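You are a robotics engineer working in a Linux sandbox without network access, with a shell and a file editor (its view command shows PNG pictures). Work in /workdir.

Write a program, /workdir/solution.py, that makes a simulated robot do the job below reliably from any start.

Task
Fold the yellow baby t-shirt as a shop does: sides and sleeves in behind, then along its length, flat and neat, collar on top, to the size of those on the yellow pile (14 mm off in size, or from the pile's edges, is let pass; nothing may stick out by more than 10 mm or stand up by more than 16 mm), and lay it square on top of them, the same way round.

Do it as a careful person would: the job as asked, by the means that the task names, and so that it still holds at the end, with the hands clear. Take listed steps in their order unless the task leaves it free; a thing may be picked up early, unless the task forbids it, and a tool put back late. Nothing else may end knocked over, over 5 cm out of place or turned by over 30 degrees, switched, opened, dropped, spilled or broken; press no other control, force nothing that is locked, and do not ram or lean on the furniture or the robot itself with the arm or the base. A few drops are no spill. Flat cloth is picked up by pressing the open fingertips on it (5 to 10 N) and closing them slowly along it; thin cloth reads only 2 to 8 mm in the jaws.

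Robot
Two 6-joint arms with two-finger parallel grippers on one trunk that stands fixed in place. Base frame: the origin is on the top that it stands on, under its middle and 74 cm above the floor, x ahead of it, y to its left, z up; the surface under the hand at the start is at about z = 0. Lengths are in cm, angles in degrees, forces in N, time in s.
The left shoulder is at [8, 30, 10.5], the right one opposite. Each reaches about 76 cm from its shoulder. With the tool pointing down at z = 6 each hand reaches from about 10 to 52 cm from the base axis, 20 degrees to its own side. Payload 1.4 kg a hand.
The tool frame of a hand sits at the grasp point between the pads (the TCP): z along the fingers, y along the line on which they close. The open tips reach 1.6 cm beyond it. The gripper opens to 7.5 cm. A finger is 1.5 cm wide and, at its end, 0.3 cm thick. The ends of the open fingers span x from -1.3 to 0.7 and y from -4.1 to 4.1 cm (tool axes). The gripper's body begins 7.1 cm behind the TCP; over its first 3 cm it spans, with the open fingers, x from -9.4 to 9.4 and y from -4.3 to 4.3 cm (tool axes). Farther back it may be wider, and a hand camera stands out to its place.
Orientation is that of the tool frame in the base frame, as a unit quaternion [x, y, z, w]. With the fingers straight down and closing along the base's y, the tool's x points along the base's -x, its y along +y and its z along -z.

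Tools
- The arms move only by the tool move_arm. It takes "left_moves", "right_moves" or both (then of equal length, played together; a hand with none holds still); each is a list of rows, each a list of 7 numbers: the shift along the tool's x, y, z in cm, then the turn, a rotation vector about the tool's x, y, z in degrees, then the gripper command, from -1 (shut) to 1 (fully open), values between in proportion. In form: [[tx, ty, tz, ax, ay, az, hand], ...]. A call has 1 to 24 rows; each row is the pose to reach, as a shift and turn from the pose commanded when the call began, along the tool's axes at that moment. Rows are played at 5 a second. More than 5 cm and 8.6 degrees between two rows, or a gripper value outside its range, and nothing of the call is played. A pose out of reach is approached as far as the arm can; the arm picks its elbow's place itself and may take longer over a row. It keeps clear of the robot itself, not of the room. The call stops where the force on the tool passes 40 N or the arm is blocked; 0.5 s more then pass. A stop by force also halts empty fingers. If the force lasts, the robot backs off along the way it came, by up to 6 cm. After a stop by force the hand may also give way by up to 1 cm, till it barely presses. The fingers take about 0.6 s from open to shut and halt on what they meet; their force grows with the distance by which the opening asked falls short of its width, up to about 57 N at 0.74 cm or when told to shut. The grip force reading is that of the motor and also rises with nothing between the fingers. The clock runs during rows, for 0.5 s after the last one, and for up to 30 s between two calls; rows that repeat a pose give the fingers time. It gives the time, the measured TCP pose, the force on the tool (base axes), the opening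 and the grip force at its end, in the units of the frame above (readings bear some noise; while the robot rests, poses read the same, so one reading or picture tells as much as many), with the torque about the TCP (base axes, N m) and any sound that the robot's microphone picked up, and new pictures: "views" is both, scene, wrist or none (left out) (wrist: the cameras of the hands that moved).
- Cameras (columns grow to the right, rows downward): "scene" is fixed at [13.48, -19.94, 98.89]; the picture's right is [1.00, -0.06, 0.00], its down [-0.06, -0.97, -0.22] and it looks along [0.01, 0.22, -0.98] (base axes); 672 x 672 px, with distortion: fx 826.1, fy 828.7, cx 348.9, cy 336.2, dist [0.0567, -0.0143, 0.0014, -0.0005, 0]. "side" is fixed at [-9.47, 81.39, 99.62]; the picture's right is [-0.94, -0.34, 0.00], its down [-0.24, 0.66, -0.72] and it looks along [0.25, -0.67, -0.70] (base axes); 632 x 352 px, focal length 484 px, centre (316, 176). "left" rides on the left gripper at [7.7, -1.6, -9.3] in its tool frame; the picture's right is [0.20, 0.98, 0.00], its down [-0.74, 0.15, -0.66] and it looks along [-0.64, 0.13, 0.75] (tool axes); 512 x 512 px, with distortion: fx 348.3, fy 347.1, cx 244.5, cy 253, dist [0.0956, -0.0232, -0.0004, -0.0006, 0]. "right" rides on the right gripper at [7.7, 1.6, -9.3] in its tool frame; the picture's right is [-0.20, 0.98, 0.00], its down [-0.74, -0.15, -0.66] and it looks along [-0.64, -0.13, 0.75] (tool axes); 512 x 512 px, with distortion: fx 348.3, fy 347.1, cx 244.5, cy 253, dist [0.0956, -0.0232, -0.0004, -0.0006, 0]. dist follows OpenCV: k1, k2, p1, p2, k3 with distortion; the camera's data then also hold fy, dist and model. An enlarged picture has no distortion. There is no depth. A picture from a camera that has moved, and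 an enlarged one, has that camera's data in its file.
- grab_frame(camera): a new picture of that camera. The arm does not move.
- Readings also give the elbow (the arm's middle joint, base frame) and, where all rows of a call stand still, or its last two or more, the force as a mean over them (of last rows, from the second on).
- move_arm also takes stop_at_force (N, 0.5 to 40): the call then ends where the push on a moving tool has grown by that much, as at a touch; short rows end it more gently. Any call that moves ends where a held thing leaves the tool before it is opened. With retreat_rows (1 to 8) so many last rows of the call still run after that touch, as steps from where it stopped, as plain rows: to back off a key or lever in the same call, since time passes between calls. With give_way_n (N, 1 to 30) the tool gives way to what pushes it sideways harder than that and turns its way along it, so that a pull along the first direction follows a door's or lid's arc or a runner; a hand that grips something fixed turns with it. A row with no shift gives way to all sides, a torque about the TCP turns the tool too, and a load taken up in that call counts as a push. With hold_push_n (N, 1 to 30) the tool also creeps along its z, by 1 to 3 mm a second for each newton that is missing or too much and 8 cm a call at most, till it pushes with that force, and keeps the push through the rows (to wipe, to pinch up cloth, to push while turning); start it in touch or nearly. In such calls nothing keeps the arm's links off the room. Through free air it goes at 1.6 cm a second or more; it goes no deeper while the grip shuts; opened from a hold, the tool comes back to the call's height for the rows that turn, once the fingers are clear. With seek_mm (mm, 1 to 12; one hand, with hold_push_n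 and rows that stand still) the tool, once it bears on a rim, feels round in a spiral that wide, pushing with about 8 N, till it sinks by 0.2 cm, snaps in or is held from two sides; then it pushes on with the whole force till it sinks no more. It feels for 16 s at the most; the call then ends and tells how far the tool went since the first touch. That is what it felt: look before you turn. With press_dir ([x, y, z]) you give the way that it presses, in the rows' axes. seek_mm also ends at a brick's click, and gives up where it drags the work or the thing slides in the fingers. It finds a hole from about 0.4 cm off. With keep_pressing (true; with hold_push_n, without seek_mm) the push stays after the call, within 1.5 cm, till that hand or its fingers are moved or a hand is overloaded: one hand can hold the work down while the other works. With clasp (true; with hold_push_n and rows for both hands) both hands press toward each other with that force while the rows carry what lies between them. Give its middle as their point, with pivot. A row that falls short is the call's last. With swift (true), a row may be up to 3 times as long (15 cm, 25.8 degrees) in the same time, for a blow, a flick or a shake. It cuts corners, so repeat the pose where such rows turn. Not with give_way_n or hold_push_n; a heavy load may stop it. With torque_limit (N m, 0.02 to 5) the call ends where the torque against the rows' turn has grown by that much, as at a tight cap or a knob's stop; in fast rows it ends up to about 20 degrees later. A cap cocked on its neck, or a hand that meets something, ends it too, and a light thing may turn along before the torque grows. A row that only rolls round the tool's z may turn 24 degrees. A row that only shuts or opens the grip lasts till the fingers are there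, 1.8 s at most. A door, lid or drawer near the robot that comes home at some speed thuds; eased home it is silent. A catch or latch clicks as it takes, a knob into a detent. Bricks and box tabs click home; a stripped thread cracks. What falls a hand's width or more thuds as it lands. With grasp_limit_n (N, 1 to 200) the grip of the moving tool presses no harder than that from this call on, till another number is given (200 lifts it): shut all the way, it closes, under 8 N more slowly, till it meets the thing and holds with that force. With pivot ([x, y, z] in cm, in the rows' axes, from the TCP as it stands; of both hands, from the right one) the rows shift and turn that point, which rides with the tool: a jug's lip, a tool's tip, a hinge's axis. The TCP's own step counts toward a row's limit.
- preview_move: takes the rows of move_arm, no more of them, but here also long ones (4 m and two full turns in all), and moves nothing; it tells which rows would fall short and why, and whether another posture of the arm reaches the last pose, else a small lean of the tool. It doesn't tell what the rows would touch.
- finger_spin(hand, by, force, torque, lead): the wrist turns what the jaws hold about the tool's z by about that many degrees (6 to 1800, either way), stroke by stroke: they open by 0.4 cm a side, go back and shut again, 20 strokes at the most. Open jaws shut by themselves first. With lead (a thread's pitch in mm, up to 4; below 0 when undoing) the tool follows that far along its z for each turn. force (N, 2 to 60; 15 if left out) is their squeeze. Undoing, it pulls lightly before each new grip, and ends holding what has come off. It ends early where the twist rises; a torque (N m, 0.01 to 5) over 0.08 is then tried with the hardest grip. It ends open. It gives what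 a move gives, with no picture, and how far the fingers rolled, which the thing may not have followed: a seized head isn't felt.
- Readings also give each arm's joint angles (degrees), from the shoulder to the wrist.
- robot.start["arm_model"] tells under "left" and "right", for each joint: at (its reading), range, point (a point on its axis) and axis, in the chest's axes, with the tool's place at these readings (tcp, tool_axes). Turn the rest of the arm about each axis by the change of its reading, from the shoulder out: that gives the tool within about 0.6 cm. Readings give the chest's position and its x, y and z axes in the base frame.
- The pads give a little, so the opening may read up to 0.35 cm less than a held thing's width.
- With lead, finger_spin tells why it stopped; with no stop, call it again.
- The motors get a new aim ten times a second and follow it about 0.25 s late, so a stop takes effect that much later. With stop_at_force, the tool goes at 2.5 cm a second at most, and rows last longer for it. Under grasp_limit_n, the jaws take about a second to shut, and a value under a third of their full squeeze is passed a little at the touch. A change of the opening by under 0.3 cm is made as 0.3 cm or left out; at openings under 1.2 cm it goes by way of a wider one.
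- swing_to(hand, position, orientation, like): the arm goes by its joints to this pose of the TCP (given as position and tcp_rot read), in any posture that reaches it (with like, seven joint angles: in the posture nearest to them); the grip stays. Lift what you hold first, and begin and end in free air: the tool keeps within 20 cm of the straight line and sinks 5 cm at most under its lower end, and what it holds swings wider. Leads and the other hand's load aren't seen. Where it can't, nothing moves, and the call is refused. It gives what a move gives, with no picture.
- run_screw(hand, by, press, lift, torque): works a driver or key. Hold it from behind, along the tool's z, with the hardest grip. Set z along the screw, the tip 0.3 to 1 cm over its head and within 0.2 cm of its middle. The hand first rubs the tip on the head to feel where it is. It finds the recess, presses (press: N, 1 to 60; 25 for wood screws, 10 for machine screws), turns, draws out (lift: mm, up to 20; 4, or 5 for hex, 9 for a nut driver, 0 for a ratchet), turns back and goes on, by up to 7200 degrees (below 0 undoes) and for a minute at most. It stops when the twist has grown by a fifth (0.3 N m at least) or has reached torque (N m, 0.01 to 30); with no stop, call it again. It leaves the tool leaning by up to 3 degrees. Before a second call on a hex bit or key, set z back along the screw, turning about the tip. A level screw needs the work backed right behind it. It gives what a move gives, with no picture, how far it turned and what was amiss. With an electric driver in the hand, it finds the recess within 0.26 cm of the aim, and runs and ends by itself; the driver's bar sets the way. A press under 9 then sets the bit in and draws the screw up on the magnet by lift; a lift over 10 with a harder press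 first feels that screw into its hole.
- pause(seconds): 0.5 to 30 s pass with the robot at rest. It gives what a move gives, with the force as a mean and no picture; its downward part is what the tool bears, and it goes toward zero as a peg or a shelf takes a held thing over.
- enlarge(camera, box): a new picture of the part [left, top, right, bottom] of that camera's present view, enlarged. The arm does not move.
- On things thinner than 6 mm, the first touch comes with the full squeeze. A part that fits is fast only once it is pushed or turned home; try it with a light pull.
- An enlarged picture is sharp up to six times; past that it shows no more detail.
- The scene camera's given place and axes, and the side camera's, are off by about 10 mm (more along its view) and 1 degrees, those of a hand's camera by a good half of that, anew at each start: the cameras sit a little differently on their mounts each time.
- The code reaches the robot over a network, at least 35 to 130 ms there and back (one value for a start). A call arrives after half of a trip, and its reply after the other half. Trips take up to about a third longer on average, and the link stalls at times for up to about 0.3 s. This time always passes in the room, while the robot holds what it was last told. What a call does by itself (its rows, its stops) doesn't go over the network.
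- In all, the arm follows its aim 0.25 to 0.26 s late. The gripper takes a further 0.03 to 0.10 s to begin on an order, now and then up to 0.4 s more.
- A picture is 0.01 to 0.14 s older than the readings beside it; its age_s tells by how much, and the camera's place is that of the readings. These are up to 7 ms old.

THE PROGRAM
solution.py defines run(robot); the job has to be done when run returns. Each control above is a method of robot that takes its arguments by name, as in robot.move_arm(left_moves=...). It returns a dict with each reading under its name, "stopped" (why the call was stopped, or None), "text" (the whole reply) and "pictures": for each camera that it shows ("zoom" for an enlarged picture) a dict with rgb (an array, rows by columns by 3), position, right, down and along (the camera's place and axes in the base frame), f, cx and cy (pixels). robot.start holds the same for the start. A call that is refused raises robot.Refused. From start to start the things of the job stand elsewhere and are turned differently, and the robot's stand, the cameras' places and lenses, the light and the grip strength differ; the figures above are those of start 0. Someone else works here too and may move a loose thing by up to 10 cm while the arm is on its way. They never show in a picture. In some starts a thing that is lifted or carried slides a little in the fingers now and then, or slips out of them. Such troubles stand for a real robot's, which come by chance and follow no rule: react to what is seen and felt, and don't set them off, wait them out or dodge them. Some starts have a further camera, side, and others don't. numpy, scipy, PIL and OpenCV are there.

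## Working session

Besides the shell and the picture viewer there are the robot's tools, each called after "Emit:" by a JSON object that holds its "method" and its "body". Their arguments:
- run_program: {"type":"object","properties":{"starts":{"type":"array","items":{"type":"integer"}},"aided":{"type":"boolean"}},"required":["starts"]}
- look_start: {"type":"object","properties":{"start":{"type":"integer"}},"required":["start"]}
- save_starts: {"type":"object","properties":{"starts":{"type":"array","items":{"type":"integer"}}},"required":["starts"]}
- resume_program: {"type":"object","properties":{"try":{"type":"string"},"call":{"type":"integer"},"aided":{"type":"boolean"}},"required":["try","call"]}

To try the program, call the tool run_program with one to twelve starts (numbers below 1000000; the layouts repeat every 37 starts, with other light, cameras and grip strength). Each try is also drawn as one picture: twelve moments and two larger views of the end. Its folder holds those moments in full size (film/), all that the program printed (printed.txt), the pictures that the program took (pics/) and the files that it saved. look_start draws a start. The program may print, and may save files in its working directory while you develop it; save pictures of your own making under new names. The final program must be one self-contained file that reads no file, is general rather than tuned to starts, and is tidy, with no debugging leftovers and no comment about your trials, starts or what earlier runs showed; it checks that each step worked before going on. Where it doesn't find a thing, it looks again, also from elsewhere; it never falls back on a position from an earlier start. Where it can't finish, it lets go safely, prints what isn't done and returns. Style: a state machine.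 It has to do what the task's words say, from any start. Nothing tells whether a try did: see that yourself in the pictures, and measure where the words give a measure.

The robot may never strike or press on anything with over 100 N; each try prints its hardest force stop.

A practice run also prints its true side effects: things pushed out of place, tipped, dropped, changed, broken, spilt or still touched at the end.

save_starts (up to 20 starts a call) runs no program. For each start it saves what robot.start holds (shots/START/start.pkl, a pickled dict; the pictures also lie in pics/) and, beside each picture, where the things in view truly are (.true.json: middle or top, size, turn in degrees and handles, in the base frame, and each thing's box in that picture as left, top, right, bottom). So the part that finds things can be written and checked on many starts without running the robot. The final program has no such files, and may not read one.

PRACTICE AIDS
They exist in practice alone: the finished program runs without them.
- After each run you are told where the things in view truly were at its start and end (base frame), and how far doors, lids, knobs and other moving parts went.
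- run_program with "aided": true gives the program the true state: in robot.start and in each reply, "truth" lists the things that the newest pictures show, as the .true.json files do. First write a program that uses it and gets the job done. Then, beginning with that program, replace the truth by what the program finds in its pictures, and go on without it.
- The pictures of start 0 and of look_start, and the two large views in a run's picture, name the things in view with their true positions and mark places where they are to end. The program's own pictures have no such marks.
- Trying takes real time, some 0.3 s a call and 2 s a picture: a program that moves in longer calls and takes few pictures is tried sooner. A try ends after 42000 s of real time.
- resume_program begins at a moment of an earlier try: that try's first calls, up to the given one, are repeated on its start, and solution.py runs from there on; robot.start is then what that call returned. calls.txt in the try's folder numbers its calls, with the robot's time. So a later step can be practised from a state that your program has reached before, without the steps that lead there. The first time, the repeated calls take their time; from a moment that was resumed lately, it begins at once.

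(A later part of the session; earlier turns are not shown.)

```bash
cd /workdir; sed -n 275,298p src/job.py; cat src/hands.py
```

```text
        pairs = shape.fresh_pairs() if doubtful else [shape.both_cuffs(front, 1.5 if self.just_spread else 4)[::-1]]
        askew = [wrap(90 - bearing(left[1] - right[1])) for left, right in pairs]
        self.doubtful = self.just_spread = False
        for pair, turn in zip(pairs, askew):
            paths, grips, jaws = self.hanging(pair)
            plan = self.plan(paths) if abs(turn) < (70 if doubtful else 35) else None
            if plan and plan.clash < -.3 and plan.cost < 100:
                break
        else:
            self.drag([shape.centre, np.array([27, self.place.origin[1]])], 0, 1.15 * np.clip(askew[0], -113, 113))
            return self.look_over
        self.just_spread, self.layings, self.strokes = True, 0, 0
        plan = self.take(paths, grips, shape)
        try:
            self.play(plan, 4, **({"stop_at_force": 22} if doubtful else {}))
        except Trouble:
            if len(self.holding()) < 2:
                raise
            half = np.clip(distance(self.tip("left"), self.tip("right")) / 2 - 1, 9, 18.2)
            self.log("NOTE taut", round(half, 1))
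            plan = self.plan({h: self.hang(h, half, jaws[h]) for h in HANDS})
        self.let_go(plan, 2.5)
        return self.look_over

from vision import *

# ---------------------------------------------------------------- handling cloth

EMPTY = .1
HOVER = 2.2
WIDE = 7.5
SCOOP_LEAN, PUSH_LEAN, FLIP_SKEW = 34, 44, 17
CAMERA, SIGHT = np.array([7.7, -1.6, -9.3]), np.array([-.46, .09, .88])
PARK, CLEAR = np.array([15, 50, 14]), np.array([38, 14, 22])
SHOWING_PLACES = np.array([[38, 13, 11], [34, -3, 11], [19, 6, 11]])
# Circles (x, y, radius) round the feet of the camera's pole and of the arms.
FEET = np.array([[0, 0, 6.5], [6, 30, 7.5], [6, -30, 7.5], [8, 21.5, 2.5], [8, -21.5, 2.5], [8, 38.5, 2.5], [8, -38.5, 2.5]])
DIAMOND = np.array([[1, 0, 0], [0, 1, 0], [-1, 0, 0], [0, -1, 0]])


class Grip:
    """Where a hand takes the cloth: a point on its edge, the way into it, how deep, and the fingers' lean that way."""

    firm, floor, creep, least = TOUCH, -.8, .4, EMPTY

    def __init__(self, point, inward, bite=2, opening=4, lean=0):
        self.point, self.inward, self.opening = np.array(point), np.array(inward), opening
        self.jaws, self.lean = bearing(inward), self.inward * lean
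        self.sweep = at(self.inward * opening / 4, 0)
        self.held = self.point + self.inward * bite
        self.shut = self.held - self.sweep[:2]

    def approach(self, hover=HOVER):
        """Stops high above the cloth, twice just over it for a look and a correction, and pressing on it."""
        over = Stop(at(self.shut, hover), self.jaws, self.firm, self.lean, 14)
        return [Stop(at(self.shut, 8), self.jaws), over, over,
                Stop(at(self.shut, self.floor), self.jaws, self.firm, self.lean, 6)]


class Scoop(Grip):
    """A leaning grip whose lower finger slides in under a thick edge while the upper one comes straight down."""

    firm, floor, creep = LEVEL, -.4, 0

    def __init__(self, point, inward, depth, lean, least):
        cosine, sine = heading(lean)
        opening = (depth + 1.2) / cosine
        super().__init__(point, inward, depth, opening, lean)
        self.sweep, self.shut = at(self.inward * cosine, -sine) * opening / 2, self.held
        self.least = least


def arc(start, end, jaws, rise, rest, swing=0, tilt=0, lean=0, roll=0):
    """Stops that carry a held edge over in a bow."""
    middle, way, radius = (start + end) / 2, unit(end - start), distance(start, end) / 2
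    return [Stop(at(middle - way * radius * np.cos(np.pi * share) + swing * np.sin(np.pi * share),
                    .4 + (rest - .4) * share + rise * radius * np.sin(np.pi * share)),
                 jaws + roll * share, STEADY, lean - way * tilt * share, speed=14) for share in (.2, .4, .6, .8, 1)]


def leaving(stop, way):
    """Two stops that lead opened fingers off the cloth."""
    return [Stop(stop.tip + at(way, .3 * np.linalg.norm(way)), stop.jaws, STEADY, stop.lean, speed=10),
            Stop(stop.tip + at(1.7 * way, 6), stop.jaws, HOLD, .7 * stop.lean)]


def side_scoops(shape, frame, along, depth, lean, skew, least=EMPTY):
    """Scoops on both side edges, their fingers turned by skew away from the collar."""
    sides = {h: frame.side(h) * frame.left for h in HANDS}
    return {h: Scoop(shape.edge(frame.point(0, along), side), heading(skew) @ [-side, -frame.up], depth, lean, least)
            for h, side in sides.items()}


def tipped(frame, across, along, height, raised, slope, speed):
    """A stop for a hand holding a side of face-down cloth whose collar end is raised about the frame's across line.

    The fingers point into the cloth at a slope out of its plane, so the cloth bends at the jaws but is not twisted.
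    """
    lengthwise, face = (heading(raised - turn) @ [at(frame.up, 0), [0, 0, 1]] for turn in (0, 90))
    inward = heading(FLIP_SKEW) @ [at(-np.sign(across) * frame.left, 0), -lengthwise]
    fingers, width = heading(slope) @ [inward, face], np.cross(face, inward)
    yaw, *lean = tool_turns(Rotation.from_matrix(np.c_[width, np.cross(fingers, width), fingers]))
    return Stop(at(frame.point(across, along), height), yaw - 90, EXACT, lean, speed)


def pushed(frame, side, push):
    """The frames that a pile goes through when it is pushed toward one side: so far, aslant, and in two bends."""
    length, slant, *bends = push
    turns = np.repeat(bends, 4) * length / 8
    angles = frame.angle + np.cumsum(turns)
    places = frame.origin + np.cumsum(heading(angles - turns / 2 + side + slant), 0) * length / 8
    return [frame] + [Frame(*pose) for pose in zip(places, angles)]


def first_pushes(start, goal):
    """The best ways to begin pushing a pile to a goal, clear of the robot's feet: (side, slant, frames).

    The wrists cannot lean toward the robot, so the pile gets nearer to it only by slanted pushes.
    """
    def misses(pushes, sides):
        frame, terms = start, []
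        for side, push in zip(sides, pushes.reshape(-1, 4)):
            frames = pushed(frame, side, push)
            feet = np.linalg.norm(np.maximum(np.abs([f.local(FEET[:, :2]) for f in frames]) - PILE_HALF, 0), axis=-1)
            hand = np.array([f.origin - 17 * heading(f.angle + side) for f in frames])
            room = np.linalg.norm(hand[:, None] - FEET[:, :2], axis=-1) - FEET[:, 2] - 5
            terms += [np.maximum(FEET[:, 2] + 1 - feet, 0).ravel(), np.minimum(room, 0).ravel() * min(push[0], 3) / 6,
                      push / [40, 60, 4, 4]]
            frame = frames[-1]
        return np.concatenate([frame.origin - goal.origin, [wrap(frame.angle - goal.angle) / 7], *terms])

    usable, routes = [side for side in (0, 90, 180, 270) if heading(start.angle + side)[0] > -.7], []
    for sides in [(a,) for a in usable] + [(a, b) for a in usable for b in usable if abs(a - b) != 180]:
        lengths = [(goal.origin - start.origin) @ heading(start.angle + side) / sides.count(side) for side in sides]
        slant = np.clip(3 * start.origin[0] - 39, 10, 28)
        most = np.array([36, slant, 1.3, 1.3, 36, 28, 1.3, 1.3])[:4 * len(sides)]
        fit = optimize.least_squares(misses, np.c_[np.clip(lengths, 2, 30), np.zeros((len(sides), 3))].ravel(),
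                                     args=(sides,), max_nfev=20, x_scale=most, bounds=(-most * (most < 36), most))
        if fit.x[0] > 1 and fit.cost < (misses(0 * fit.x, sides) ** 2).sum() / 2 - 1:
            routes.append((fit.cost + 2 * len(sides) - .02 * fit.x[0], sides[0], fit.x[1], pushed(start, sides[0], fit.x[:4])))
    routes.sort(key=lambda route: route[0])
    return [route[1:] for route in routes if route[0] < routes[0][0] + 3]


class Hands(Motion):
    """Looking, pinching and pressing."""

    def __init__(self, robot):
        super().__init__(robot)
        self.calibration = Calibration(robot.start["pictures"]["scene"])
        self.mount = {h: np.zeros(3) for h in HANDS}

    def park(self):
        """Both arms out to their sides, clear of the scene camera's view."""
        places = {h: PARK * [1, SIDE[h], 1] for h in HANDS}
        paths = {h: [Stop(at(self.aim[h], max(self.aim[h][2], 13)), self.aim[h][3] + 90, LOOSE, self.aim[h][4:] / 2),
                     Stop(places[h])] for h in HANDS if distance(self.aim[h][:3], places[h]) > 2}
        if paths:
            self.go(paths)
        self.settle()

    def scene(self):
        view = self.calibration.view(self.robot.grab_frame(camera="scene")["pictures"]["scene"])
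        for hand in HANDS:
            view.blank_balls(self.balls(hand, self.aim[hand])[0, 6:], RADII[6:] + .5)
        return view

    def calibrate(self, hand):
        """Show the shut fingertips to the scene camera in several postures, to learn the errors of the arm."""
        self.park()
        empty, joints, pixels = self.scene(), [], []
        for i, place in enumerate(SHOWING_PLACES * [1, SIDE[hand], 1]):
            for turn in (-1) ** i * np.array([-70, -15, 15, 70]):
                way = self.arm[hand].radial(place) + turn
                self.go({hand: [Stop(place, way + 180 * (turn > 0), AIMED, 55 * heading(way))]}, opening=0)
                tip, fingers = self.tip(hand), at(heading(way), -.7)
                pixel = sighted_tip(self.scene(), empty, tip, fingers) if empty.sees(tip + 4 * DIAMOND) else None
                if pixel is not None:
                    joints.append(self.joints(hand)[0])
                    pixels.append(pixel)
        errors, agreeing = arm_errors(self.model[hand], empty, np.array(joints), pixels) if pixels else (None, 0)
        if agreeing < 10: self.log("NOTE cal", hand[0], agreeing, len(pixels))
        if agreeing < 5:
            raise Trouble(f"the {hand} fingertips are not seen")
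        self.correct(hand, errors)

    def wrist(self, hand):
        """The view of a hand's camera after the last move, set right by the fingertips in it."""
        view = View(self.reading.get("pictures", {}).get(hand) or self.robot.grab_frame(camera=hand)["pictures"][hand])
        (tip, rotation), (true_tip, true_rotation) = self.read_pose(hand), self.arm[hand].forward(self.joints(hand))
        error = mount_error(view, tip[0] - rotation[0].apply(TIP), rotation[0], self.opening(hand))
        if error is not None:
            self.mount[hand] = error
        view = view.moved(np.r_[self.mount[hand] @ view.axes, 0, 0, 0])
        return view.moved(np.r_[true_tip[0] - tip[0], (true_rotation * rotation.inv())[0].as_rotvec(degrees=True)], tip[0])

    def overlook(self, point):
        """The view of the nearer hand's camera from straight above a point, as high as the arm can hold it."""
        hand = "left" if point[1] > 5 else "right"
        point = point + max(25 - distance(point, self.arm[hand].base), 0) * unit(point - self.arm[hand].base)
        camera, sight = CAMERA * [1, SIDE[hand], 1] - TIP, SIGHT * [1, SIDE[hand], 1]
        level = Rotation.align_vectors([[0, 0, -1]], [sight])[0]
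        rotations = Rotation.from_euler("z", np.arange(0, 360, 10)[:, None], degrees=True) * level
        for height in range(35, 24, -1):
            tips = at(point, height) - rotations.apply(camera)
            margin, balls = self.postures(hand, tips, rotations.as_matrix())
            room = np.minimum.reduce([margin / 3, body_gap(balls), self.farthest - (balls[:, 0, :, 0] + RADII).max(1) + 2])
            if room.max() > 2.5:
                break
        best = np.argmax(room)
        yaw, *lean = tool_turns(rotations[best])
        self.go({hand: [Stop(tips[best], yaw - 90, AIMED, lean)]}, opening=WIDE, views="wrist")
        return self.wrist(hand)

    def offset(self, hand, shape):
        """How far the cloth near a hovering hand lies from where the scene picture had it."""
        view, tip = self.wrist(hand).blank(self.pile, PILE_HALF + 1.5, PILE_HEIGHT + .5), self.tip(hand)
        doubt = 2 if shape.map.view.sees(tip + DIAMOND * 4) else 3
        _, shift, fit = register(view, tip, shape, 8, doubt)
        self.log('REG', hand, shift.round(1), round(fit, 2))
        return -shift if fit > .8 and np.linalg.norm(shift) < doubt else np.zeros(2)

    def confirm(self, shape):
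        """Make sure that the cloth still lies where it was seen."""
        now = Map([self.scene()], shape.map.height)
        probes = shape.outline[shape.seen], shape.outward[shape.seen]
        inside, outside = (look_up(now.labels, probes[0] + depth * probes[1]) for depth in (-1.5, 1.5))
        before = look_up(shape.map.labels, probes[0] + 1.5 * probes[1])
        if np.mean((inside == TABLE) | ((outside == CLOTH) & (before == TABLE))) > .12:
            raise Trouble("the shirt has been moved")

    def plan_grips(self, paths, grips, pressing):
        """Plan with the hands where their jaws will shut, then set them back by the sweep until they press."""
        plan = self.plan(paths)
        for hand, grip in grips.items():
            plan.nodes[hand][1:plan.marks[pressing] + 1, :3] -= grip.sweep
        return plan

    def take(self, paths, grips, shape, thin=True):
        """Pinch at the paths' fourth stop and return the rest; thin cloth is first checked with the wrist cameras."""
        self.play(self.plan_grips(paths, grips, 3), 1, opening=max(g.opening for g in grips.values()),
                  views="wrist" if thin else "none")
        self.confirm(shape)
        shifts = {h: at(self.offset(h, shape) + self.aim[h][:2] - self.tip(h)[:2], 0) if thin else 0 for h in grips}
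        plan = self.plan_grips({h: [stop.shifted(shifts[h]) for stop in paths[h][2:]] for h in grips}, grips, 1)
        self.play(plan, 1)
        self.pinch(grips)
        return plan

    def fold_over(self, hand, edge, target, inward, shape, swing=0):
        """Pinch an edge of flat cloth and lay it over on a target."""
        grip, way = Grip(edge, inward), unit(target - edge)
        path = grip.approach() + arc(edge + .8 * way, target - .8 * way, grip.jaws, 1.1, 1, swing, 15)
        self.let_go(self.take({hand: path + leaving(path[-1], way)}, {hand: grip}, shape))

    def touch(self, hands, lag=.8):
        """Lower the hands until the table holds each back by about this much."""
        for _ in range(3):
            missing = {h: lag - (self.tip(h)[2] - self.aim[h][2]) for h in hands}
            deeper = {h: (0, 0, -gap) for h, gap in missing.items() if gap > .35}
            if deeper:
                self.shift(deeper, rows=2)

    def pinch(self, grips):
        """Close pressing fingers along the cloth; where they hold too little, try again."""
        scooping = any(isinstance(g, Scoop) for g in grips.values())
        rows = 5 if scooping else 2
        for attempt in range(2 if scooping else 3):
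            if attempt:
                self.shift({h: (0, 0, 0) for h in grips}, opening=max(g.opening for g in grips.values()))
                self.shift({h: at(g.creep * g.inward, 3) - g.sweep for h, g in grips.items()}, rows=2)
                self.shift({h: at(g.creep * g.inward, -3.1) for h, g in grips.items()}, rows=3)
            self.touch(grips)
            if scooping:
                self.send({h: np.r_[self.aim[h][:2], self.tip(h)[2] + .2, self.aim[h][3:]]
                           + np.linspace(0, np.r_[g.sweep[:2], .1, 0, 0, 0], 4) for h, g in grips.items()})
            self.shift({h: g.sweep * ([0, 0, 1] if scooping else 1) for h, g in grips.items()},
                       rows=rows, opening=0, over=rows)
            grips = {h: g for h, g in grips.items() if self.opening(h) < g.least}
            if not grips:
                return
        raise Trouble("the fingers do not get hold of the cloth")

    def let_go(self, plan, opening=2):
        """Carry on to the last stop but two, open the fingers there, and lead them away."""
        self.play(plan, -3)
        self.shift({h: (0, 0, 0) for h in plan.nodes}, opening=opening)
        self.play(plan)

    def drag(self, way, height, turn=0):
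        """Press open fingertips on something and draw it along, with the hand and jaws' line that suit best."""
        lengths = np.r_[0, np.cumsum(np.linalg.norm(np.diff(way, axis=0), axis=1))]
        plans, start, shares = [], way[0], lengths / max(lengths[-1], 1e-6)
        for hand in (h for h in HANDS if distance(self.arm[h].base, start) < 55):
            for jaws in self.arm[hand].radial(np.mean(way, 0)) - turn / 2 + np.array([90, 45, 0, -45]):
                plans.append(self.plan({hand: [
                    Stop(at(start, height + 8), jaws), Stop(at(start, height + 4), jaws, TOUCH, speed=14),
                    *(Stop(at(point, height), jaws + turn * share, TOUCH, speed=8) for point, share in zip(way, shares)),
                    Stop(at(way[-1], height + 8), jaws + turn, HOLD)]}))
        if not plans:
            raise Trouble("something lies out of reach")
        self.play(min(plans, key=lambda plan: plan.cost), opening=WIDE)

    def push(self, side, slant, frames):
        """Push a pile through some frames by its lowest shirt, with two fingertips; returns the frame reached."""
        behind = PILE_HALF[1 - side // 90 % 2] + .9
        aside = np.clip(-behind * np.tan(np.radians(slant)), -3.5, 3.5)

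        def stop(i, back, height, firm, speed):
            way = Frame(frames[i].origin, frames[i].angle + side)
            return Stop(at(way.point(aside, -behind - back), height), way.angle + 90, firm, PUSH_LEAN * way.up, speed)

        for last in range(len(frames) - 1, 1, -3):
            path = [stop(0, 5, 15, FREE, 22), stop(0, 4.5, 7, SQUARE, 22), stop(0, 3.5, 1, SQUARE, 12),
                    *(stop(i, 0, 1, SQUARE, 7) for i in range(last + 1)),
                    stop(last, 3.5, 1.6, SQUARE, 10), stop(last, 5, 8, EXACT, 22), stop(last, 5, 14, HOLD, 22)]
            plan = min((self.plan({h: path}) for h in HANDS), key=lambda plan: plan.cost)
            if plan.clash < 0 and plan.cost < 90:
                self.play(plan, opening=WIDE)
                return frames[last]
        return None

    def pressing(self, frame, spots, floor):
        """A plan for one hand that comes down at each of some places in a frame."""
        hand = min(HANDS, key=lambda h: abs(distance(self.arm[h].base, frame.point(*np.mean(spots, 0))) - 30))
        path = [Stop(at(frame.point(*spots[0]), floor + 8), frame.angle + 90)]
        for spot in spots:
            path += [Stop(at(frame.point(*spot), floor + height), frame.angle + 90, TOUCH, speed=speed)
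                     for height, speed in ((4.5, 22), (0, 10), (-.05, 3), (4.5, 22))]
        return self.plan({hand: path})

    def pat(self, frame, spots, floor, opening):
        """Press cloth flat with two fingertips."""
        self.play(self.pressing(frame, spots, floor), opening=opening)

    def stretch(self, frame, spots, floor):
        """Draw slack out of cloth by spreading two pressing fingertips on it."""
        plan = self.pressing(frame, spots, floor)
        for i in range(len(spots)):
            self.play(plan, 4 * i + 2, opening=4.2)
            self.shift({h: (0, 0, 0) for h in plan.nodes}, rows=2, opening=WIDE, over=2)
            self.play(plan, 4 * i + 4)

    def holding(self):
        return [h for h in HANDS if self.grip[h] < .5 and self.opening(h) > EMPTY]

    def set_down(self, place):
        """Lower any cloth that hangs from the fingers onto the table, let go, and lift the hands off it."""
        if aloft := [h for h in self.holding() if self.aim[h][2] > 4]:
            ends = {h: np.clip(place, (20, -10), (34, 10)) + (0, 10 * SIDE[h] * (len(aloft) - 1)) for h in aloft}
            paths = {h: [Stop(at(end + (4, 0), 20)), Stop(at(end, 3), speed=12)] for h, end in ends.items()}
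            self.go({h: paths.get(h, [Stop(PARK * [1, SIDE[h], 1])] * 2) for h in HANDS})
        self.shift({h: (0, 0, 0) for h in HANDS}, rows=2, opening=2.5)
        if low := [h for h in HANDS if self.aim[h][2] < 12]:
            self.shift({h: np.r_[-2.5 * np.sin(np.radians(self.aim[h][4:])), 1] for h in low}, rows=2)
            self.shift({h: (0, 0, 4) for h in low}, rows=2)
```

```bash
cd /workdir; cat src/motion.py
```

```text
import copy
import re
from collections import Counter

import cv2
import numpy as np
from scipy import ndimage, optimize
from scipy.spatial.transform import Rotation

HANDS = ("left", "right")
SIDE = {"left": 1, "right": -1}
OTHER = {"left": "right", "right": "left"}
PILE_HALF, PILE_HEIGHT = np.array([8.15, 8.9]), 6


class Trouble(Exception):
    """A step did not go as it should."""


# ---------------------------------------------------------------- geometry

def heading(degrees):
    angle = np.radians(degrees)
    return np.stack([np.cos(angle), np.sin(angle)], -1)


def bearing(vector):
    vector = np.asarray(vector)
    return np.degrees(np.arctan2(vector[..., 1], vector[..., 0]))


def wrap(degrees, period=360):
    return (degrees + period / 2) % period - period / 2


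def unit(vector):
    return np.asarray(vector) / max(np.linalg.norm(vector), 1e-9)


def at(point, height):
    return np.array([point[0], point[1], height], float)


def distance(a, b):
    return float(np.linalg.norm(np.subtract(a, b)))


class Frame:
    """Coordinates on the table: across to the left, and along toward the collar."""

    def __init__(self, origin, angle):
        self.origin, self.angle = np.array(origin, float), float(angle)
        self.up, self.left = heading(angle), heading(angle + 90)

    def point(self, across, along):
        return self.origin + np.multiply.outer(across, self.left) + np.multiply.outer(along, self.up)

    def local(self, points):
        return (np.asarray(points) - self.origin) @ np.array([self.left, self.up]).T

    def shifted(self, across, along, turn=0):
        return Frame(self.point(across, along), self.angle + turn)

    def side(self, hand):
        """The sign of across on this hand's side."""
        return SIDE[hand] * np.sign(self.left[1])


# ---------------------------------------------------------------- arms

DOWN = Rotation.from_quat([0, 1, 0, 0])
TIP = np.array([0, 0, 1.6])
# Balls (x, y, z, radius) round the left hand, from its fingertips, in tool axes.
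HAND_BALLS = np.array([[-.5, 3, -4.6, 2.5], [-.5, -3, -4.6, 2.5], [-7, 3.5, -9, 2.5], [-7, -3.5, -9, 2.5],
                       [-2.5, 0, -10, 4], [8.7, -1.8, -12.4, 1.6], [-4.6, 0, -17, 4.2]])
RADII = np.r_[HAND_BALLS[:, 3], 4, 5.2, 3.8, 3.8, 7, 4.5, 4.5, 5]
# Capsules (end, end, radius) round the left half of the robot's fixed parts.
BODY = (((.8, 0, 0), (-.3, 0, 5.7), 5.4), ((-.3, 0, 5.7), (-9, 0, 39), 3.2),
        ((6, 30, 0), (6, 30, 11.8), 6.5), ((5.5, 23.6, 3.5), (5.5, 36.4, 3.5), 5.4))
FARTHEST_X = 55.5


def tool_rotation(turns):
    """Tool orientations from rows of (yaw, lean of the fingers along x, along y)."""
    yaw, along_x, along_y = np.radians(np.atleast_2d(turns)).T
    zero = 0 * yaw
    return (Rotation.from_rotvec(np.c_[along_y, -along_x, zero])
            * Rotation.from_rotvec(np.c_[zero, zero, yaw]) * DOWN)


def tool_turns(rotation):
    """The inverse of tool_rotation."""
    fingers = rotation.apply([0, 0, 1])
    lean = np.degrees(np.arccos(np.clip(-fingers[2], -1, 1))) * unit(fingers[:2])
    upright = (tool_rotation([0, *lean])[0] * DOWN.inv()).inv() * rotation
    return np.r_[bearing(-upright.apply([1, 0, 0])), lean]


def turn_between(nodes, others):
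    """The angle that the tool would turn through from each node to the other, at its fastest rate."""
    shares = np.linspace(0, 1, 5)[:, None, None]
    rotations = [tool_rotation(turns[:, 3:]) for turns in nodes + shares * (others - nodes)]
    return 4 * np.degrees(np.max([(a.inv() * b).magnitude() for a, b in zip(rotations, rotations[1:])], 0))


def body_gap(balls):
    centres = balls[..., :9, :].copy()
    centres[..., 1] = np.abs(centres[..., 1])
    gap = np.inf
    for start, end, radius in BODY:
        axis = np.subtract(end, start)
        share = np.clip((centres - start) @ axis / (axis @ axis), 0, 1)
        apart = np.linalg.norm(centres - start - share[..., None] * axis, axis=-1)
        gap = np.minimum(gap, (apart - radius - RADII[:9]).min((-1, -2)))
    return gap


def arm_gap(balls, others):
    squares = (balls ** 2).sum(-1)[..., None] + (others ** 2).sum(-1)[:, None] - 2 * balls @ others.transpose(0, 2, 1)
    return (np.sqrt(np.maximum(squares, 0)) - RADII[:, None] - RADII).min((-1, -2, -3))


class Arm:
    """Closed-form kinematics of one arm, whose joints may stand at offsets from their readings."""

    def __init__(self, model, chest):
        joints = [0, 1, 3, 4, 5, 6]
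        self.point, self.axis = (np.array(model["point"]) + chest)[joints], np.array(model["axis"])[joints]
        self.range, self.at = np.array(model["range"])[joints], np.array(model["at"])[joints]
        axes, point, axis = np.array(model["tool_axes"]).T, self.point, self.axis
        self.tip, self.rotation = np.array(model["tcp"]) + chest + axes @ TIP, Rotation.from_matrix(axes)
        wrist = point[5] + axis[5] * ((point[4] - point[5]) @ axis[5])
        self.base, self.wrist = point[0][:2], axes.T @ (wrist - self.tip) * [1, 0, 1]
        chain = np.array([[distance(p[:2], self.base), p[2]] for p in (*point[1:4], wrist)])
        self.shoulder, self.links = chain[0], np.linalg.norm(np.diff(chain, axis=0), axis=1)
        self.sign = np.round([axis[0][2], 1, 1, 1, axis[4][0], axis[5][2]])
        self.zero, self.offsets, self.shift = np.zeros(6), np.zeros(6), np.zeros(3)
        self.zero = self.at - self.solve(self.tip, axes[None])[0][0]

    def with_errors(self, errors):
        """This arm with six joint offsets, and with its fingertips off by the other three errors at the first pose."""
        arm = copy.copy(self)
        arm.offsets = errors[:6]
        arm.shift = self.tip + errors[6:] - arm.forward(self.at[None])[0][0]
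        return arm

    def forward(self, angles):
        """The fingertips and the tool's orientation at rows of joint readings."""
        tip, rotation = self.tip, self.rotation
        for point, axis, change in zip(self.point[::-1], self.axis[::-1], (angles + self.offsets - self.at).T[::-1]):
            turn = Rotation.from_rotvec(np.outer(change, axis), degrees=True)
            tip, rotation = point + turn.apply(tip - point), turn * rotation
        return tip + self.shift, rotation

    def radial(self, point):
        return bearing(np.asarray(point)[..., :2] - self.base)

    def solve(self, tip, axes):
        """Joint readings, their least margin to a limit, and the balls round the arm."""
        upper, fore, last = self.links
        wrist = tip - self.shift + axes @ self.wrist
        reach = np.linalg.norm(wrist[:, :2] - self.base, axis=1)
        out = (wrist[:, :2] - self.base) / reach[:, None]
        fingers = axes[:, :, 2]
        sideways = fingers[:, 1] * out[:, 0] - fingers[:, 0] * out[:, 1]
        pitch = np.arctan2(fingers[:, 2], (fingers[:, :2] * out).sum(1))
        pitch -= 2 * np.pi * (pitch > np.pi / 2)
        knuckle = np.c_[reach - last * np.cos(pitch), wrist[:, 2] - last * np.sin(pitch)]
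        span = knuckle - self.shoulder
        cosine = ((span ** 2).sum(1) - upper ** 2 - fore ** 2) / (2 * upper * fore)
        bend = np.arccos(np.clip(cosine, -1, 1))
        rise = np.arctan2(span[:, 1], span[:, 0]) + np.arctan2(fore * np.sin(bend), upper + fore * np.cos(bend))
        normal = np.c_[-np.sin(pitch)[:, None] * out, np.cos(pitch)]
        roll = np.arctan2(-(axes[:, :, 1] * normal).sum(1), -(axes[:, :, 0] * normal).sum(1))
        angles = np.degrees(np.c_[np.arctan2(out[:, 1], out[:, 0]), -rise, bend, rise - bend - pitch,
                                  np.arcsin(np.clip(sideways, -1, 1)), roll]) * self.sign + self.zero - self.offsets
        margin = np.minimum(angles - self.range[:, 0], self.range[:, 1] - angles).min(1)
        margin = np.minimum.reduce([margin, 300 * (.995 - np.abs(cosine)), 4 * (reach - 5)])
        elbow = self.shoulder + upper * np.c_[np.cos(rise), np.sin(rise)]
        shoulder, elbow, knuckle = (np.c_[self.base + p[:, :1] * out, p[:, 1]]
                                    for p in (0 * elbow + self.shoulder, elbow, knuckle))
        hand = tip[..., None, :] + (axes @ (HAND_BALLS[:, :3] * [1, np.sign(self.base[1]), 1]).T).transpose(0, 2, 1)
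        links = [wrist + 6 * normal, knuckle, .7 * knuckle + .3 * elbow, .4 * knuckle + .6 * elbow, elbow,
                 .7 * elbow + .3 * shoulder, .45 * elbow + .55 * shoulder, .2 * elbow + .8 * shoulder]
        return angles, margin, np.concatenate([hand, np.stack(links, 1)], 1)


# ---------------------------------------------------------------- planning and moving

# Weights on straying from the wished yaw, lean along the jaws' line and lean across it, and on swapping the fingers.
FREE, LOOSE, HOLD, STEADY = (0, .1, .1, 0), (.1, .1, .1, 0), (1, .4, .4, 0), (1, 1, 1, 0)
EXACT, AIMED, TOUCH = (3, 6, 6, 0), (20, 40, 40, 500), (4, 80, 4, 0)
LEVEL, SQUARE = (150, 200, 400, 0), (150, 200, 3, 0)
YAW_STEPS, LEAN_STEPS = np.arange(-180, 180, 15.), np.arange(-40, 41, 8.)
STRAYS = np.stack(np.meshgrid(YAW_STEPS, LEAN_STEPS, LEAN_STEPS, indexing="ij"), -1)


class Stop:
    """A place on a hand's path: fingertips, the line the jaws close on, and the fingers' lean."""

    def __init__(self, tip, jaws=None, firm=FREE, lean=(0, 0), speed=22):
        self.tip, self.lean = np.array(tip, float), np.array(lean, float)
        self.jaws, self.firm, self.speed = jaws, firm, speed

    def shifted(self, by):
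        return Stop(self.tip + by, self.jaws, self.firm, self.lean, self.speed)


class Plan:
    """Nodes (tip, yaw, lean) for each hand; marks are the nodes of the stops."""

    def __init__(self, nodes, speeds, marks, cost, clash):
        self.nodes, self.speeds, self.marks, self.cost, self.clash = nodes, speeds, marks, cost, clash
        self.done = 0

    @property
    def feasible(self):
        return self.clash < .8


class Motion:
    """Plans hand orientations that keep the arms clear, and plays the paths."""

    def __init__(self, robot):
        self.robot, self.reading = robot, robot.start
        chest = np.array(robot.start["chest position"])
        self.model = {h: Arm(robot.start["arm_model"][h], chest) for h in HANDS}
        self.arm = dict(self.model)
        self.aim = {h: self.measured(h) for h in HANDS}
        self.grip = {h: self.opening(h) for h in HANDS}
        self.pile, self.pile_top, self.farthest, self.astray = None, PILE_HEIGHT, FARTHEST_X, set()

    def opening(self, hand):
        return self.reading[hand + "_opening"]

    def read_pose(self, hand):
        rotation = Rotation.from_quat([self.reading[hand + "_tcp_rot"]])
        return np.array(self.reading[hand + "_position"]) + rotation.apply(TIP), rotation

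    def joints(self, hand):
        tip, rotation = self.read_pose(hand)
        return self.model[hand].solve(tip, rotation.as_matrix())[0]

    def true_node(self, hand, joints):
        tip, rotation = self.arm[hand].forward(joints)
        return np.r_[tip[0], tool_turns(rotation[0])]

    def measured(self, hand):
        return self.true_node(hand, self.joints(hand))

    def tip(self, hand):
        return self.measured(hand)[:3]

    def commands(self, hand, nodes):
        """The TCP places and orientations to ask for, so that the hand truly gets to these nodes."""
        joints = self.arm[hand].solve(nodes[:, :3], tool_rotation(nodes[:, 3:]).as_matrix())[0]
        tips, rotations = self.model[hand].forward(joints)
        return tips - rotations.apply(TIP), rotations

    def correct(self, hand, errors):
        """From now on, allow for these errors of an arm."""
        aim = self.aim[hand]
        joints = self.arm[hand].solve(aim[:3], tool_rotation(aim[3:]).as_matrix())[0]
        self.arm[hand] = self.model[hand].with_errors(errors)
        self.aim[hand] = self.true_node(hand, joints)

    def postures(self, hand, tip, axes):
        """The joints' margin, and the balls round the arm both as it truly stands and as the robot reads it."""
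        joints, margin, balls = self.arm[hand].solve(tip, axes)
        tip, rotation = self.model[hand].forward(joints)
        return margin, np.stack([balls, self.model[hand].solve(tip, rotation.as_matrix())[2]], 1)

    def balls(self, hand, node):
        return self.postures(hand, node[:3], tool_rotation(node[3:]).as_matrix())[1][0]

    def plan(self, paths):
        """paths gives equally many stops for each hand that moves."""
        steps, marks = [], []
        for i in range(len(next(iter(paths.values())))):
            count = 1
            for hand, path in paths.items():
                way = distance(path[i].tip, path[i - 1].tip if i else self.aim[hand][:3])
                free = FREE in (path[i].firm, path[max(i - 1, 0)].firm)
                turn = 0 if free else abs(wrap(path[i].jaws - path[max(i - 1, 0)].jaws))
                count = max(count, int(np.ceil(max(way / 5, turn / 40))), 4 * (free and (i == 0 or way > 8)))
            steps.append(count)
            marks.append(sum(steps))
        wishes = {h: self.wishes(h, path, marks) for h, path in paths.items()}
        options = {h: [self.options(h, *node) for node in zip(*wishes[h])] for h in paths}
        balls = {h: [self.balls(h, self.aim[h])] * marks[-1] if h not in paths else None for h in HANDS}
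        best = None
        for first in paths:
            nodes, costs, trial = {}, {}, dict(balls)
            for hand in (first, OTHER[first], first) if len(paths) == 2 else (first,):
                nodes[hand], trial[hand], costs[hand] = self.search(
                    hand, wishes[hand][0], options[hand], trial[OTHER[hand]])
            cost, clash = sum(c[0] for c in costs.values()), max(c[1] for c in costs.values())
            if best is None or cost < best.cost:
                speeds = np.repeat([stop.speed for stop in paths[first]], steps)
                best = Plan(nodes, speeds, marks, cost, clash)
            if clash <= 0:
                break
        return best

    def wishes(self, hand, path, marks):
        """The wished node, and its weights, at each step of the path; free moves bow round the arm's foot."""
        arm, start, steps = self.arm[hand], self.aim[hand], np.arange(1, marks[-1] + 1)
        stops = np.array([np.r_[start[:3], start[4:]]] + [
            np.r_[s.tip, s.lean + (s.firm[1] <= 1) * np.clip(2 * (s.tip[2] - 13), 0, 50) * heading(arm.radial(s.tip))]
            for s in path])
        nodes = np.array([np.interp(steps, [0] + marks, column) for column in stops.T]).T
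        places, yaws, before = [0], [start[3]], None
        for stop, mark in zip(path, marks):
            if stop.jaws is not None or mark == marks[-1]:
                yaw = arm.radial(stop.tip) if stop.jaws is None else stop.jaws + 90
                held = before is not None and FREE not in (before.firm, stop.firm)
                places.append(mark)
                yaws.append(yaws[-1] + (wrap(stop.jaws - before.jaws) if held else
                                      wrap(yaw - yaws[-1], 360 if stop.firm[3] else 180)))
                before = stop
        firm = np.array([FREE] + [stop.firm for stop in path])
        ahead = np.searchsorted(marks, steps) + 1
        weights = np.where(np.isin(steps, marks)[:, None], firm[ahead], np.minimum(firm[ahead], firm[ahead - 1]))
        reach = np.interp(steps, [0] + marks, np.linalg.norm(stops[:, :2] - arm.base, axis=1))
        turn = np.interp(steps, [0] + marks, arm.radial(stops))
        free = weights[:, 0] == 0
        nodes[free, :2] = (arm.base + reach[:, None] * heading(turn))[free]
        return np.insert(nodes, 3, np.interp(steps, places, yaws), axis=1), weights

    def options(self, hand, node, weights):
        """Cost, clearance and balls of every orientation near the wished one, and how fast the yaw may stray."""
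        strays = STRAYS.reshape(-1, 3)
        usable = np.flatnonzero(np.abs(wrap(strays[:, 0], 180)) <= (45 if weights[0] else 90))
        margin, balls = self.postures(hand, node[:3], tool_rotation(node[3:] + strays[usable]).as_matrix())
        keep = margin >= min(-3, np.sort(margin)[-30])
        usable, strays, margin, balls = usable[keep], strays[usable[keep]], margin[keep], balls[keep]
        under = balls[:, 0, 2:12, 2] - RADII[2:12]
        if self.pile is not None:
            beyond = np.abs(self.pile.local(balls[:, 0, 2:12, :2])) - PILE_HALF
            beside = np.linalg.norm(np.maximum(beyond, 0), axis=-1) - RADII[2:12] - 2
            under = np.minimum(under, np.maximum(beside, under - self.pile_top - 1.5))
        gap = np.minimum.reduce([body_gap(balls), under.min(1) + .5, (margin - 5) / 2,
                                 self.farthest - (balls[:, 0, :, 0] + RADII).max(1) + 1.5])
        along = (strays[:, 1:] * heading(node[3] + strays[:, 0] + 90)).sum(1)
        across = (strays[:, 1:] ** 2).sum(1) - along ** 2
        cost = (weights[0] * (wrap(strays[:, 0], 180) / 20) ** 2 + (weights[1] * along ** 2 + weights[2] * across) / 400
                + weights[3] * (np.abs(strays[:, 0]) > 90) + .1 * (wrap(node[3] + strays[:, 0] - self.arm[hand].radial(node)) / 90) ** 2)
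        return usable, cost, gap, balls, 60 if weights[0] < 1 else 15

    def search(self, hand, wishes, options, others):
        """The cheapest smooth chain of orientations, by dynamic programming."""
        yaw_change = np.abs(wrap(YAW_STEPS[:, None] - YAW_STEPS))
        lean_cost = ((LEAN_STEPS[:, None] - LEAN_STEPS) / 16) ** 2
        changes = [((yaw_change / 45) ** 2 + 1e4 * (yaw_change > option[4]), lean_cost, lean_cost) for option in options]
        total = np.full(STRAYS.shape[:3], 1e6)
        total[tuple(np.array(total.shape) // 2)] = 0
        tables, gaps = [], []
        for k, (usable, cost, gap, balls, _) in enumerate(options):
            if others is not None:
                gap = np.minimum(gap, arm_gap(balls, others[k]) - .5)
            for axis, change in enumerate(changes[k]):
                total = np.moveaxis((np.moveaxis(total, axis, -1)[..., None] + change).min(-2), -1, axis)
            own = np.full(total.size, 1e5)
            own[usable] = cost + 4 * np.maximum(0, 1.5 - gap) ** 2
            total = total + own.reshape(total.shape)
            tables.append(total)
            gaps.append(gap)
        nodes, balls, clash, onward = [], [], -np.inf, 0
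        for k in reversed(range(len(options))):
            best = np.argmin(tables[k] + onward)
            i, j, m = np.unravel_index(best, total.shape)
            onward = changes[k][0][i][:, None, None] + lean_cost[j][:, None] + lean_cost[m]
            option = min(np.searchsorted(options[k][0], best), len(gaps[k]) - 1)
            nodes.insert(0, wishes[k] + np.r_[0, 0, 0, STRAYS[i, j, m]])
            balls.insert(0, options[k][3][option])
            clash = max(clash, -gaps[k][option] if options[k][0][option] == best else 99)
        nodes = np.array([self.aim[hand]] + nodes)
        nodes[:, 3] = np.degrees(np.unwrap(np.radians(nodes[:, 3])))
        between = np.linspace(nodes[:-1], nodes[1:], 5, axis=1).reshape(-1, 6)
        joints = self.arm[hand].solve(between[:, :3], tool_rotation(between[:, 3:]).as_matrix())[0]
        unwinds = np.abs(np.diff(joints, axis=0)).max() > 140
        return nodes, balls, (total.min() + 1e3 * unwinds, 99 if unwinds else clash)

    def play(self, plan, upto=-1, **options):
        """Go on along a plan up to one of its stops."""
        if not plan.feasible:
            raise Trouble("no clear path for the arms")
        first, last = plan.done, plan.marks[upto]
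        nodes = {h: np.vstack([self.aim[h], n[first + 1:last + 1]]) for h, n in plan.nodes.items()}
        for n in nodes.values():
            n[0, 3] = n[1, 3] + wrap(n[0, 3] - n[1, 3])
        rows = np.full(last - first, 1e-3)
        for n in nodes.values():
            shifts = np.linalg.norm(np.diff(n[:, :3], axis=0), axis=1)
            rows = np.maximum.reduce([rows, shifts * 5 / plan.speeds[first:last], turn_between(n[:-1], n[1:]) / 7.5])
        clock = np.r_[0, np.cumsum(rows)]
        ends = clock[[0] + [m - first for m in plan.marks if first < m <= last]]
        times = np.concatenate([np.linspace(a, b, int(np.ceil(b - a)) + 1)[1:] for a, b in zip(ends, ends[1:])])
        plan.done = last
        self.send({h: np.array([np.interp(times, clock, c) for c in n.T]).T for h, n in nodes.items()}, **options)

    def go(self, paths, **options):
        self.play(self.plan(paths), **options)

    def shift(self, shifts, rows=1, **options):
        """A short straight move with the orientation kept."""
        self.send({h: self.aim[h] + np.linspace(0, np.r_[by, 0, 0, 0], rows + 1)[1:] for h, by in shifts.items()},
                  **options)

    def send(self, nodes, opening=None, over=1, views="none", **options):
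        """Play nodes as rows; the jaws go to the opening over the first rows."""
        detours = 0
        while count := len(next(iter(nodes.values()))):
            moves, grips = {}, {}
            for hand, n in nodes.items():
                places, rotations = self.commands(hand, np.vstack([self.aim[hand], n[:24]]))
                back = rotations[0].inv()
                grips[hand] = np.interp(np.arange(1, len(places)), [0, over],
                                        [self.grip[hand], self.grip[hand] if opening is None else opening])
                moves[hand + "_moves"] = np.c_[back.apply(places[1:] - places[0]),
                                               (back * rotations[1:]).as_rotvec(degrees=True),
                                               np.clip(grips[hand] / 3.75 - 1, -1, 1)].tolist()
            try:
                self.reading = self.robot.move_arm(**moves, **options, views=views if count <= 24 else "none")
            except self.robot.Refused as refusal:
                raise Trouble(f"move refused: {refusal}")
            short = re.search(r"out of reach[^\n]*?row (\d+)[^\n]*?short by ([\d.]+)", self.reading["text"])
            row = int(short.group(1)) if short else min(count, 24)
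            for hand, n in nodes.items():
                self.aim[hand], self.grip[hand] = n[row - 1].copy(), grips[hand][row - 1]
                if self.reading["stopped"] or f"{hand} hand out of reach" in self.reading["text"]:
                    kept = 3 * (not self.reading["stopped"] and float(short.group(2)) < .8)
                    self.aim[hand][kept:] = self.measured(hand)[kept:]
                    self.astray.add(hand)
            if self.reading["stopped"]:
                raise Trouble(self.reading["stopped"])
            if not short:
                nodes = {h: n[24:] for h, n in nodes.items()}
                continue
            detours += 1
            if row >= count and all(distance(self.aim[h][:3], n[-1, :3]) < 1.5 for h, n in nodes.items()):
                return
            if detours > 3:
                raise Trouble("a pose is out of reach")
            nodes = self.rejoined({h: n[min(row + 1, count - 1):] for h, n in nodes.items()})

    def settle(self):
        """After a move was cut short, command the intended pose anew, since rows count from the last command."""
        while self.astray:
            hand = self.astray.pop()
            places, rotations = self.commands(hand, self.aim[hand][None])
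            try:
                self.reading = self.robot.swing_to(
                    hand=hand, position=places[0].tolist(), orientation=rotations[0].as_quat().tolist(),
                    like=list(self.reading[hand + "_joint angles"]))
            except self.robot.Refused:
                self.aim[hand] = self.measured(hand)

    def rejoined(self, nodes):
        """Nodes with rows put before them that lead there from the present pose."""
        steps = {}
        for hand, n in nodes.items():
            self.aim[hand][3] = n[0, 3] + wrap(self.aim[hand][3] - n[0, 3])
            steps[hand] = n[0] - self.aim[hand]
        rows = 1 + int(max(max(np.linalg.norm(s[:3]) / 3, np.linalg.norm(s[3:]) / 5) for s in steps.values()))
        return {h: np.vstack([np.linspace(self.aim[h], n[0], rows + 1)[1:], n[1:]]) for h, n in nodes.items()}
```

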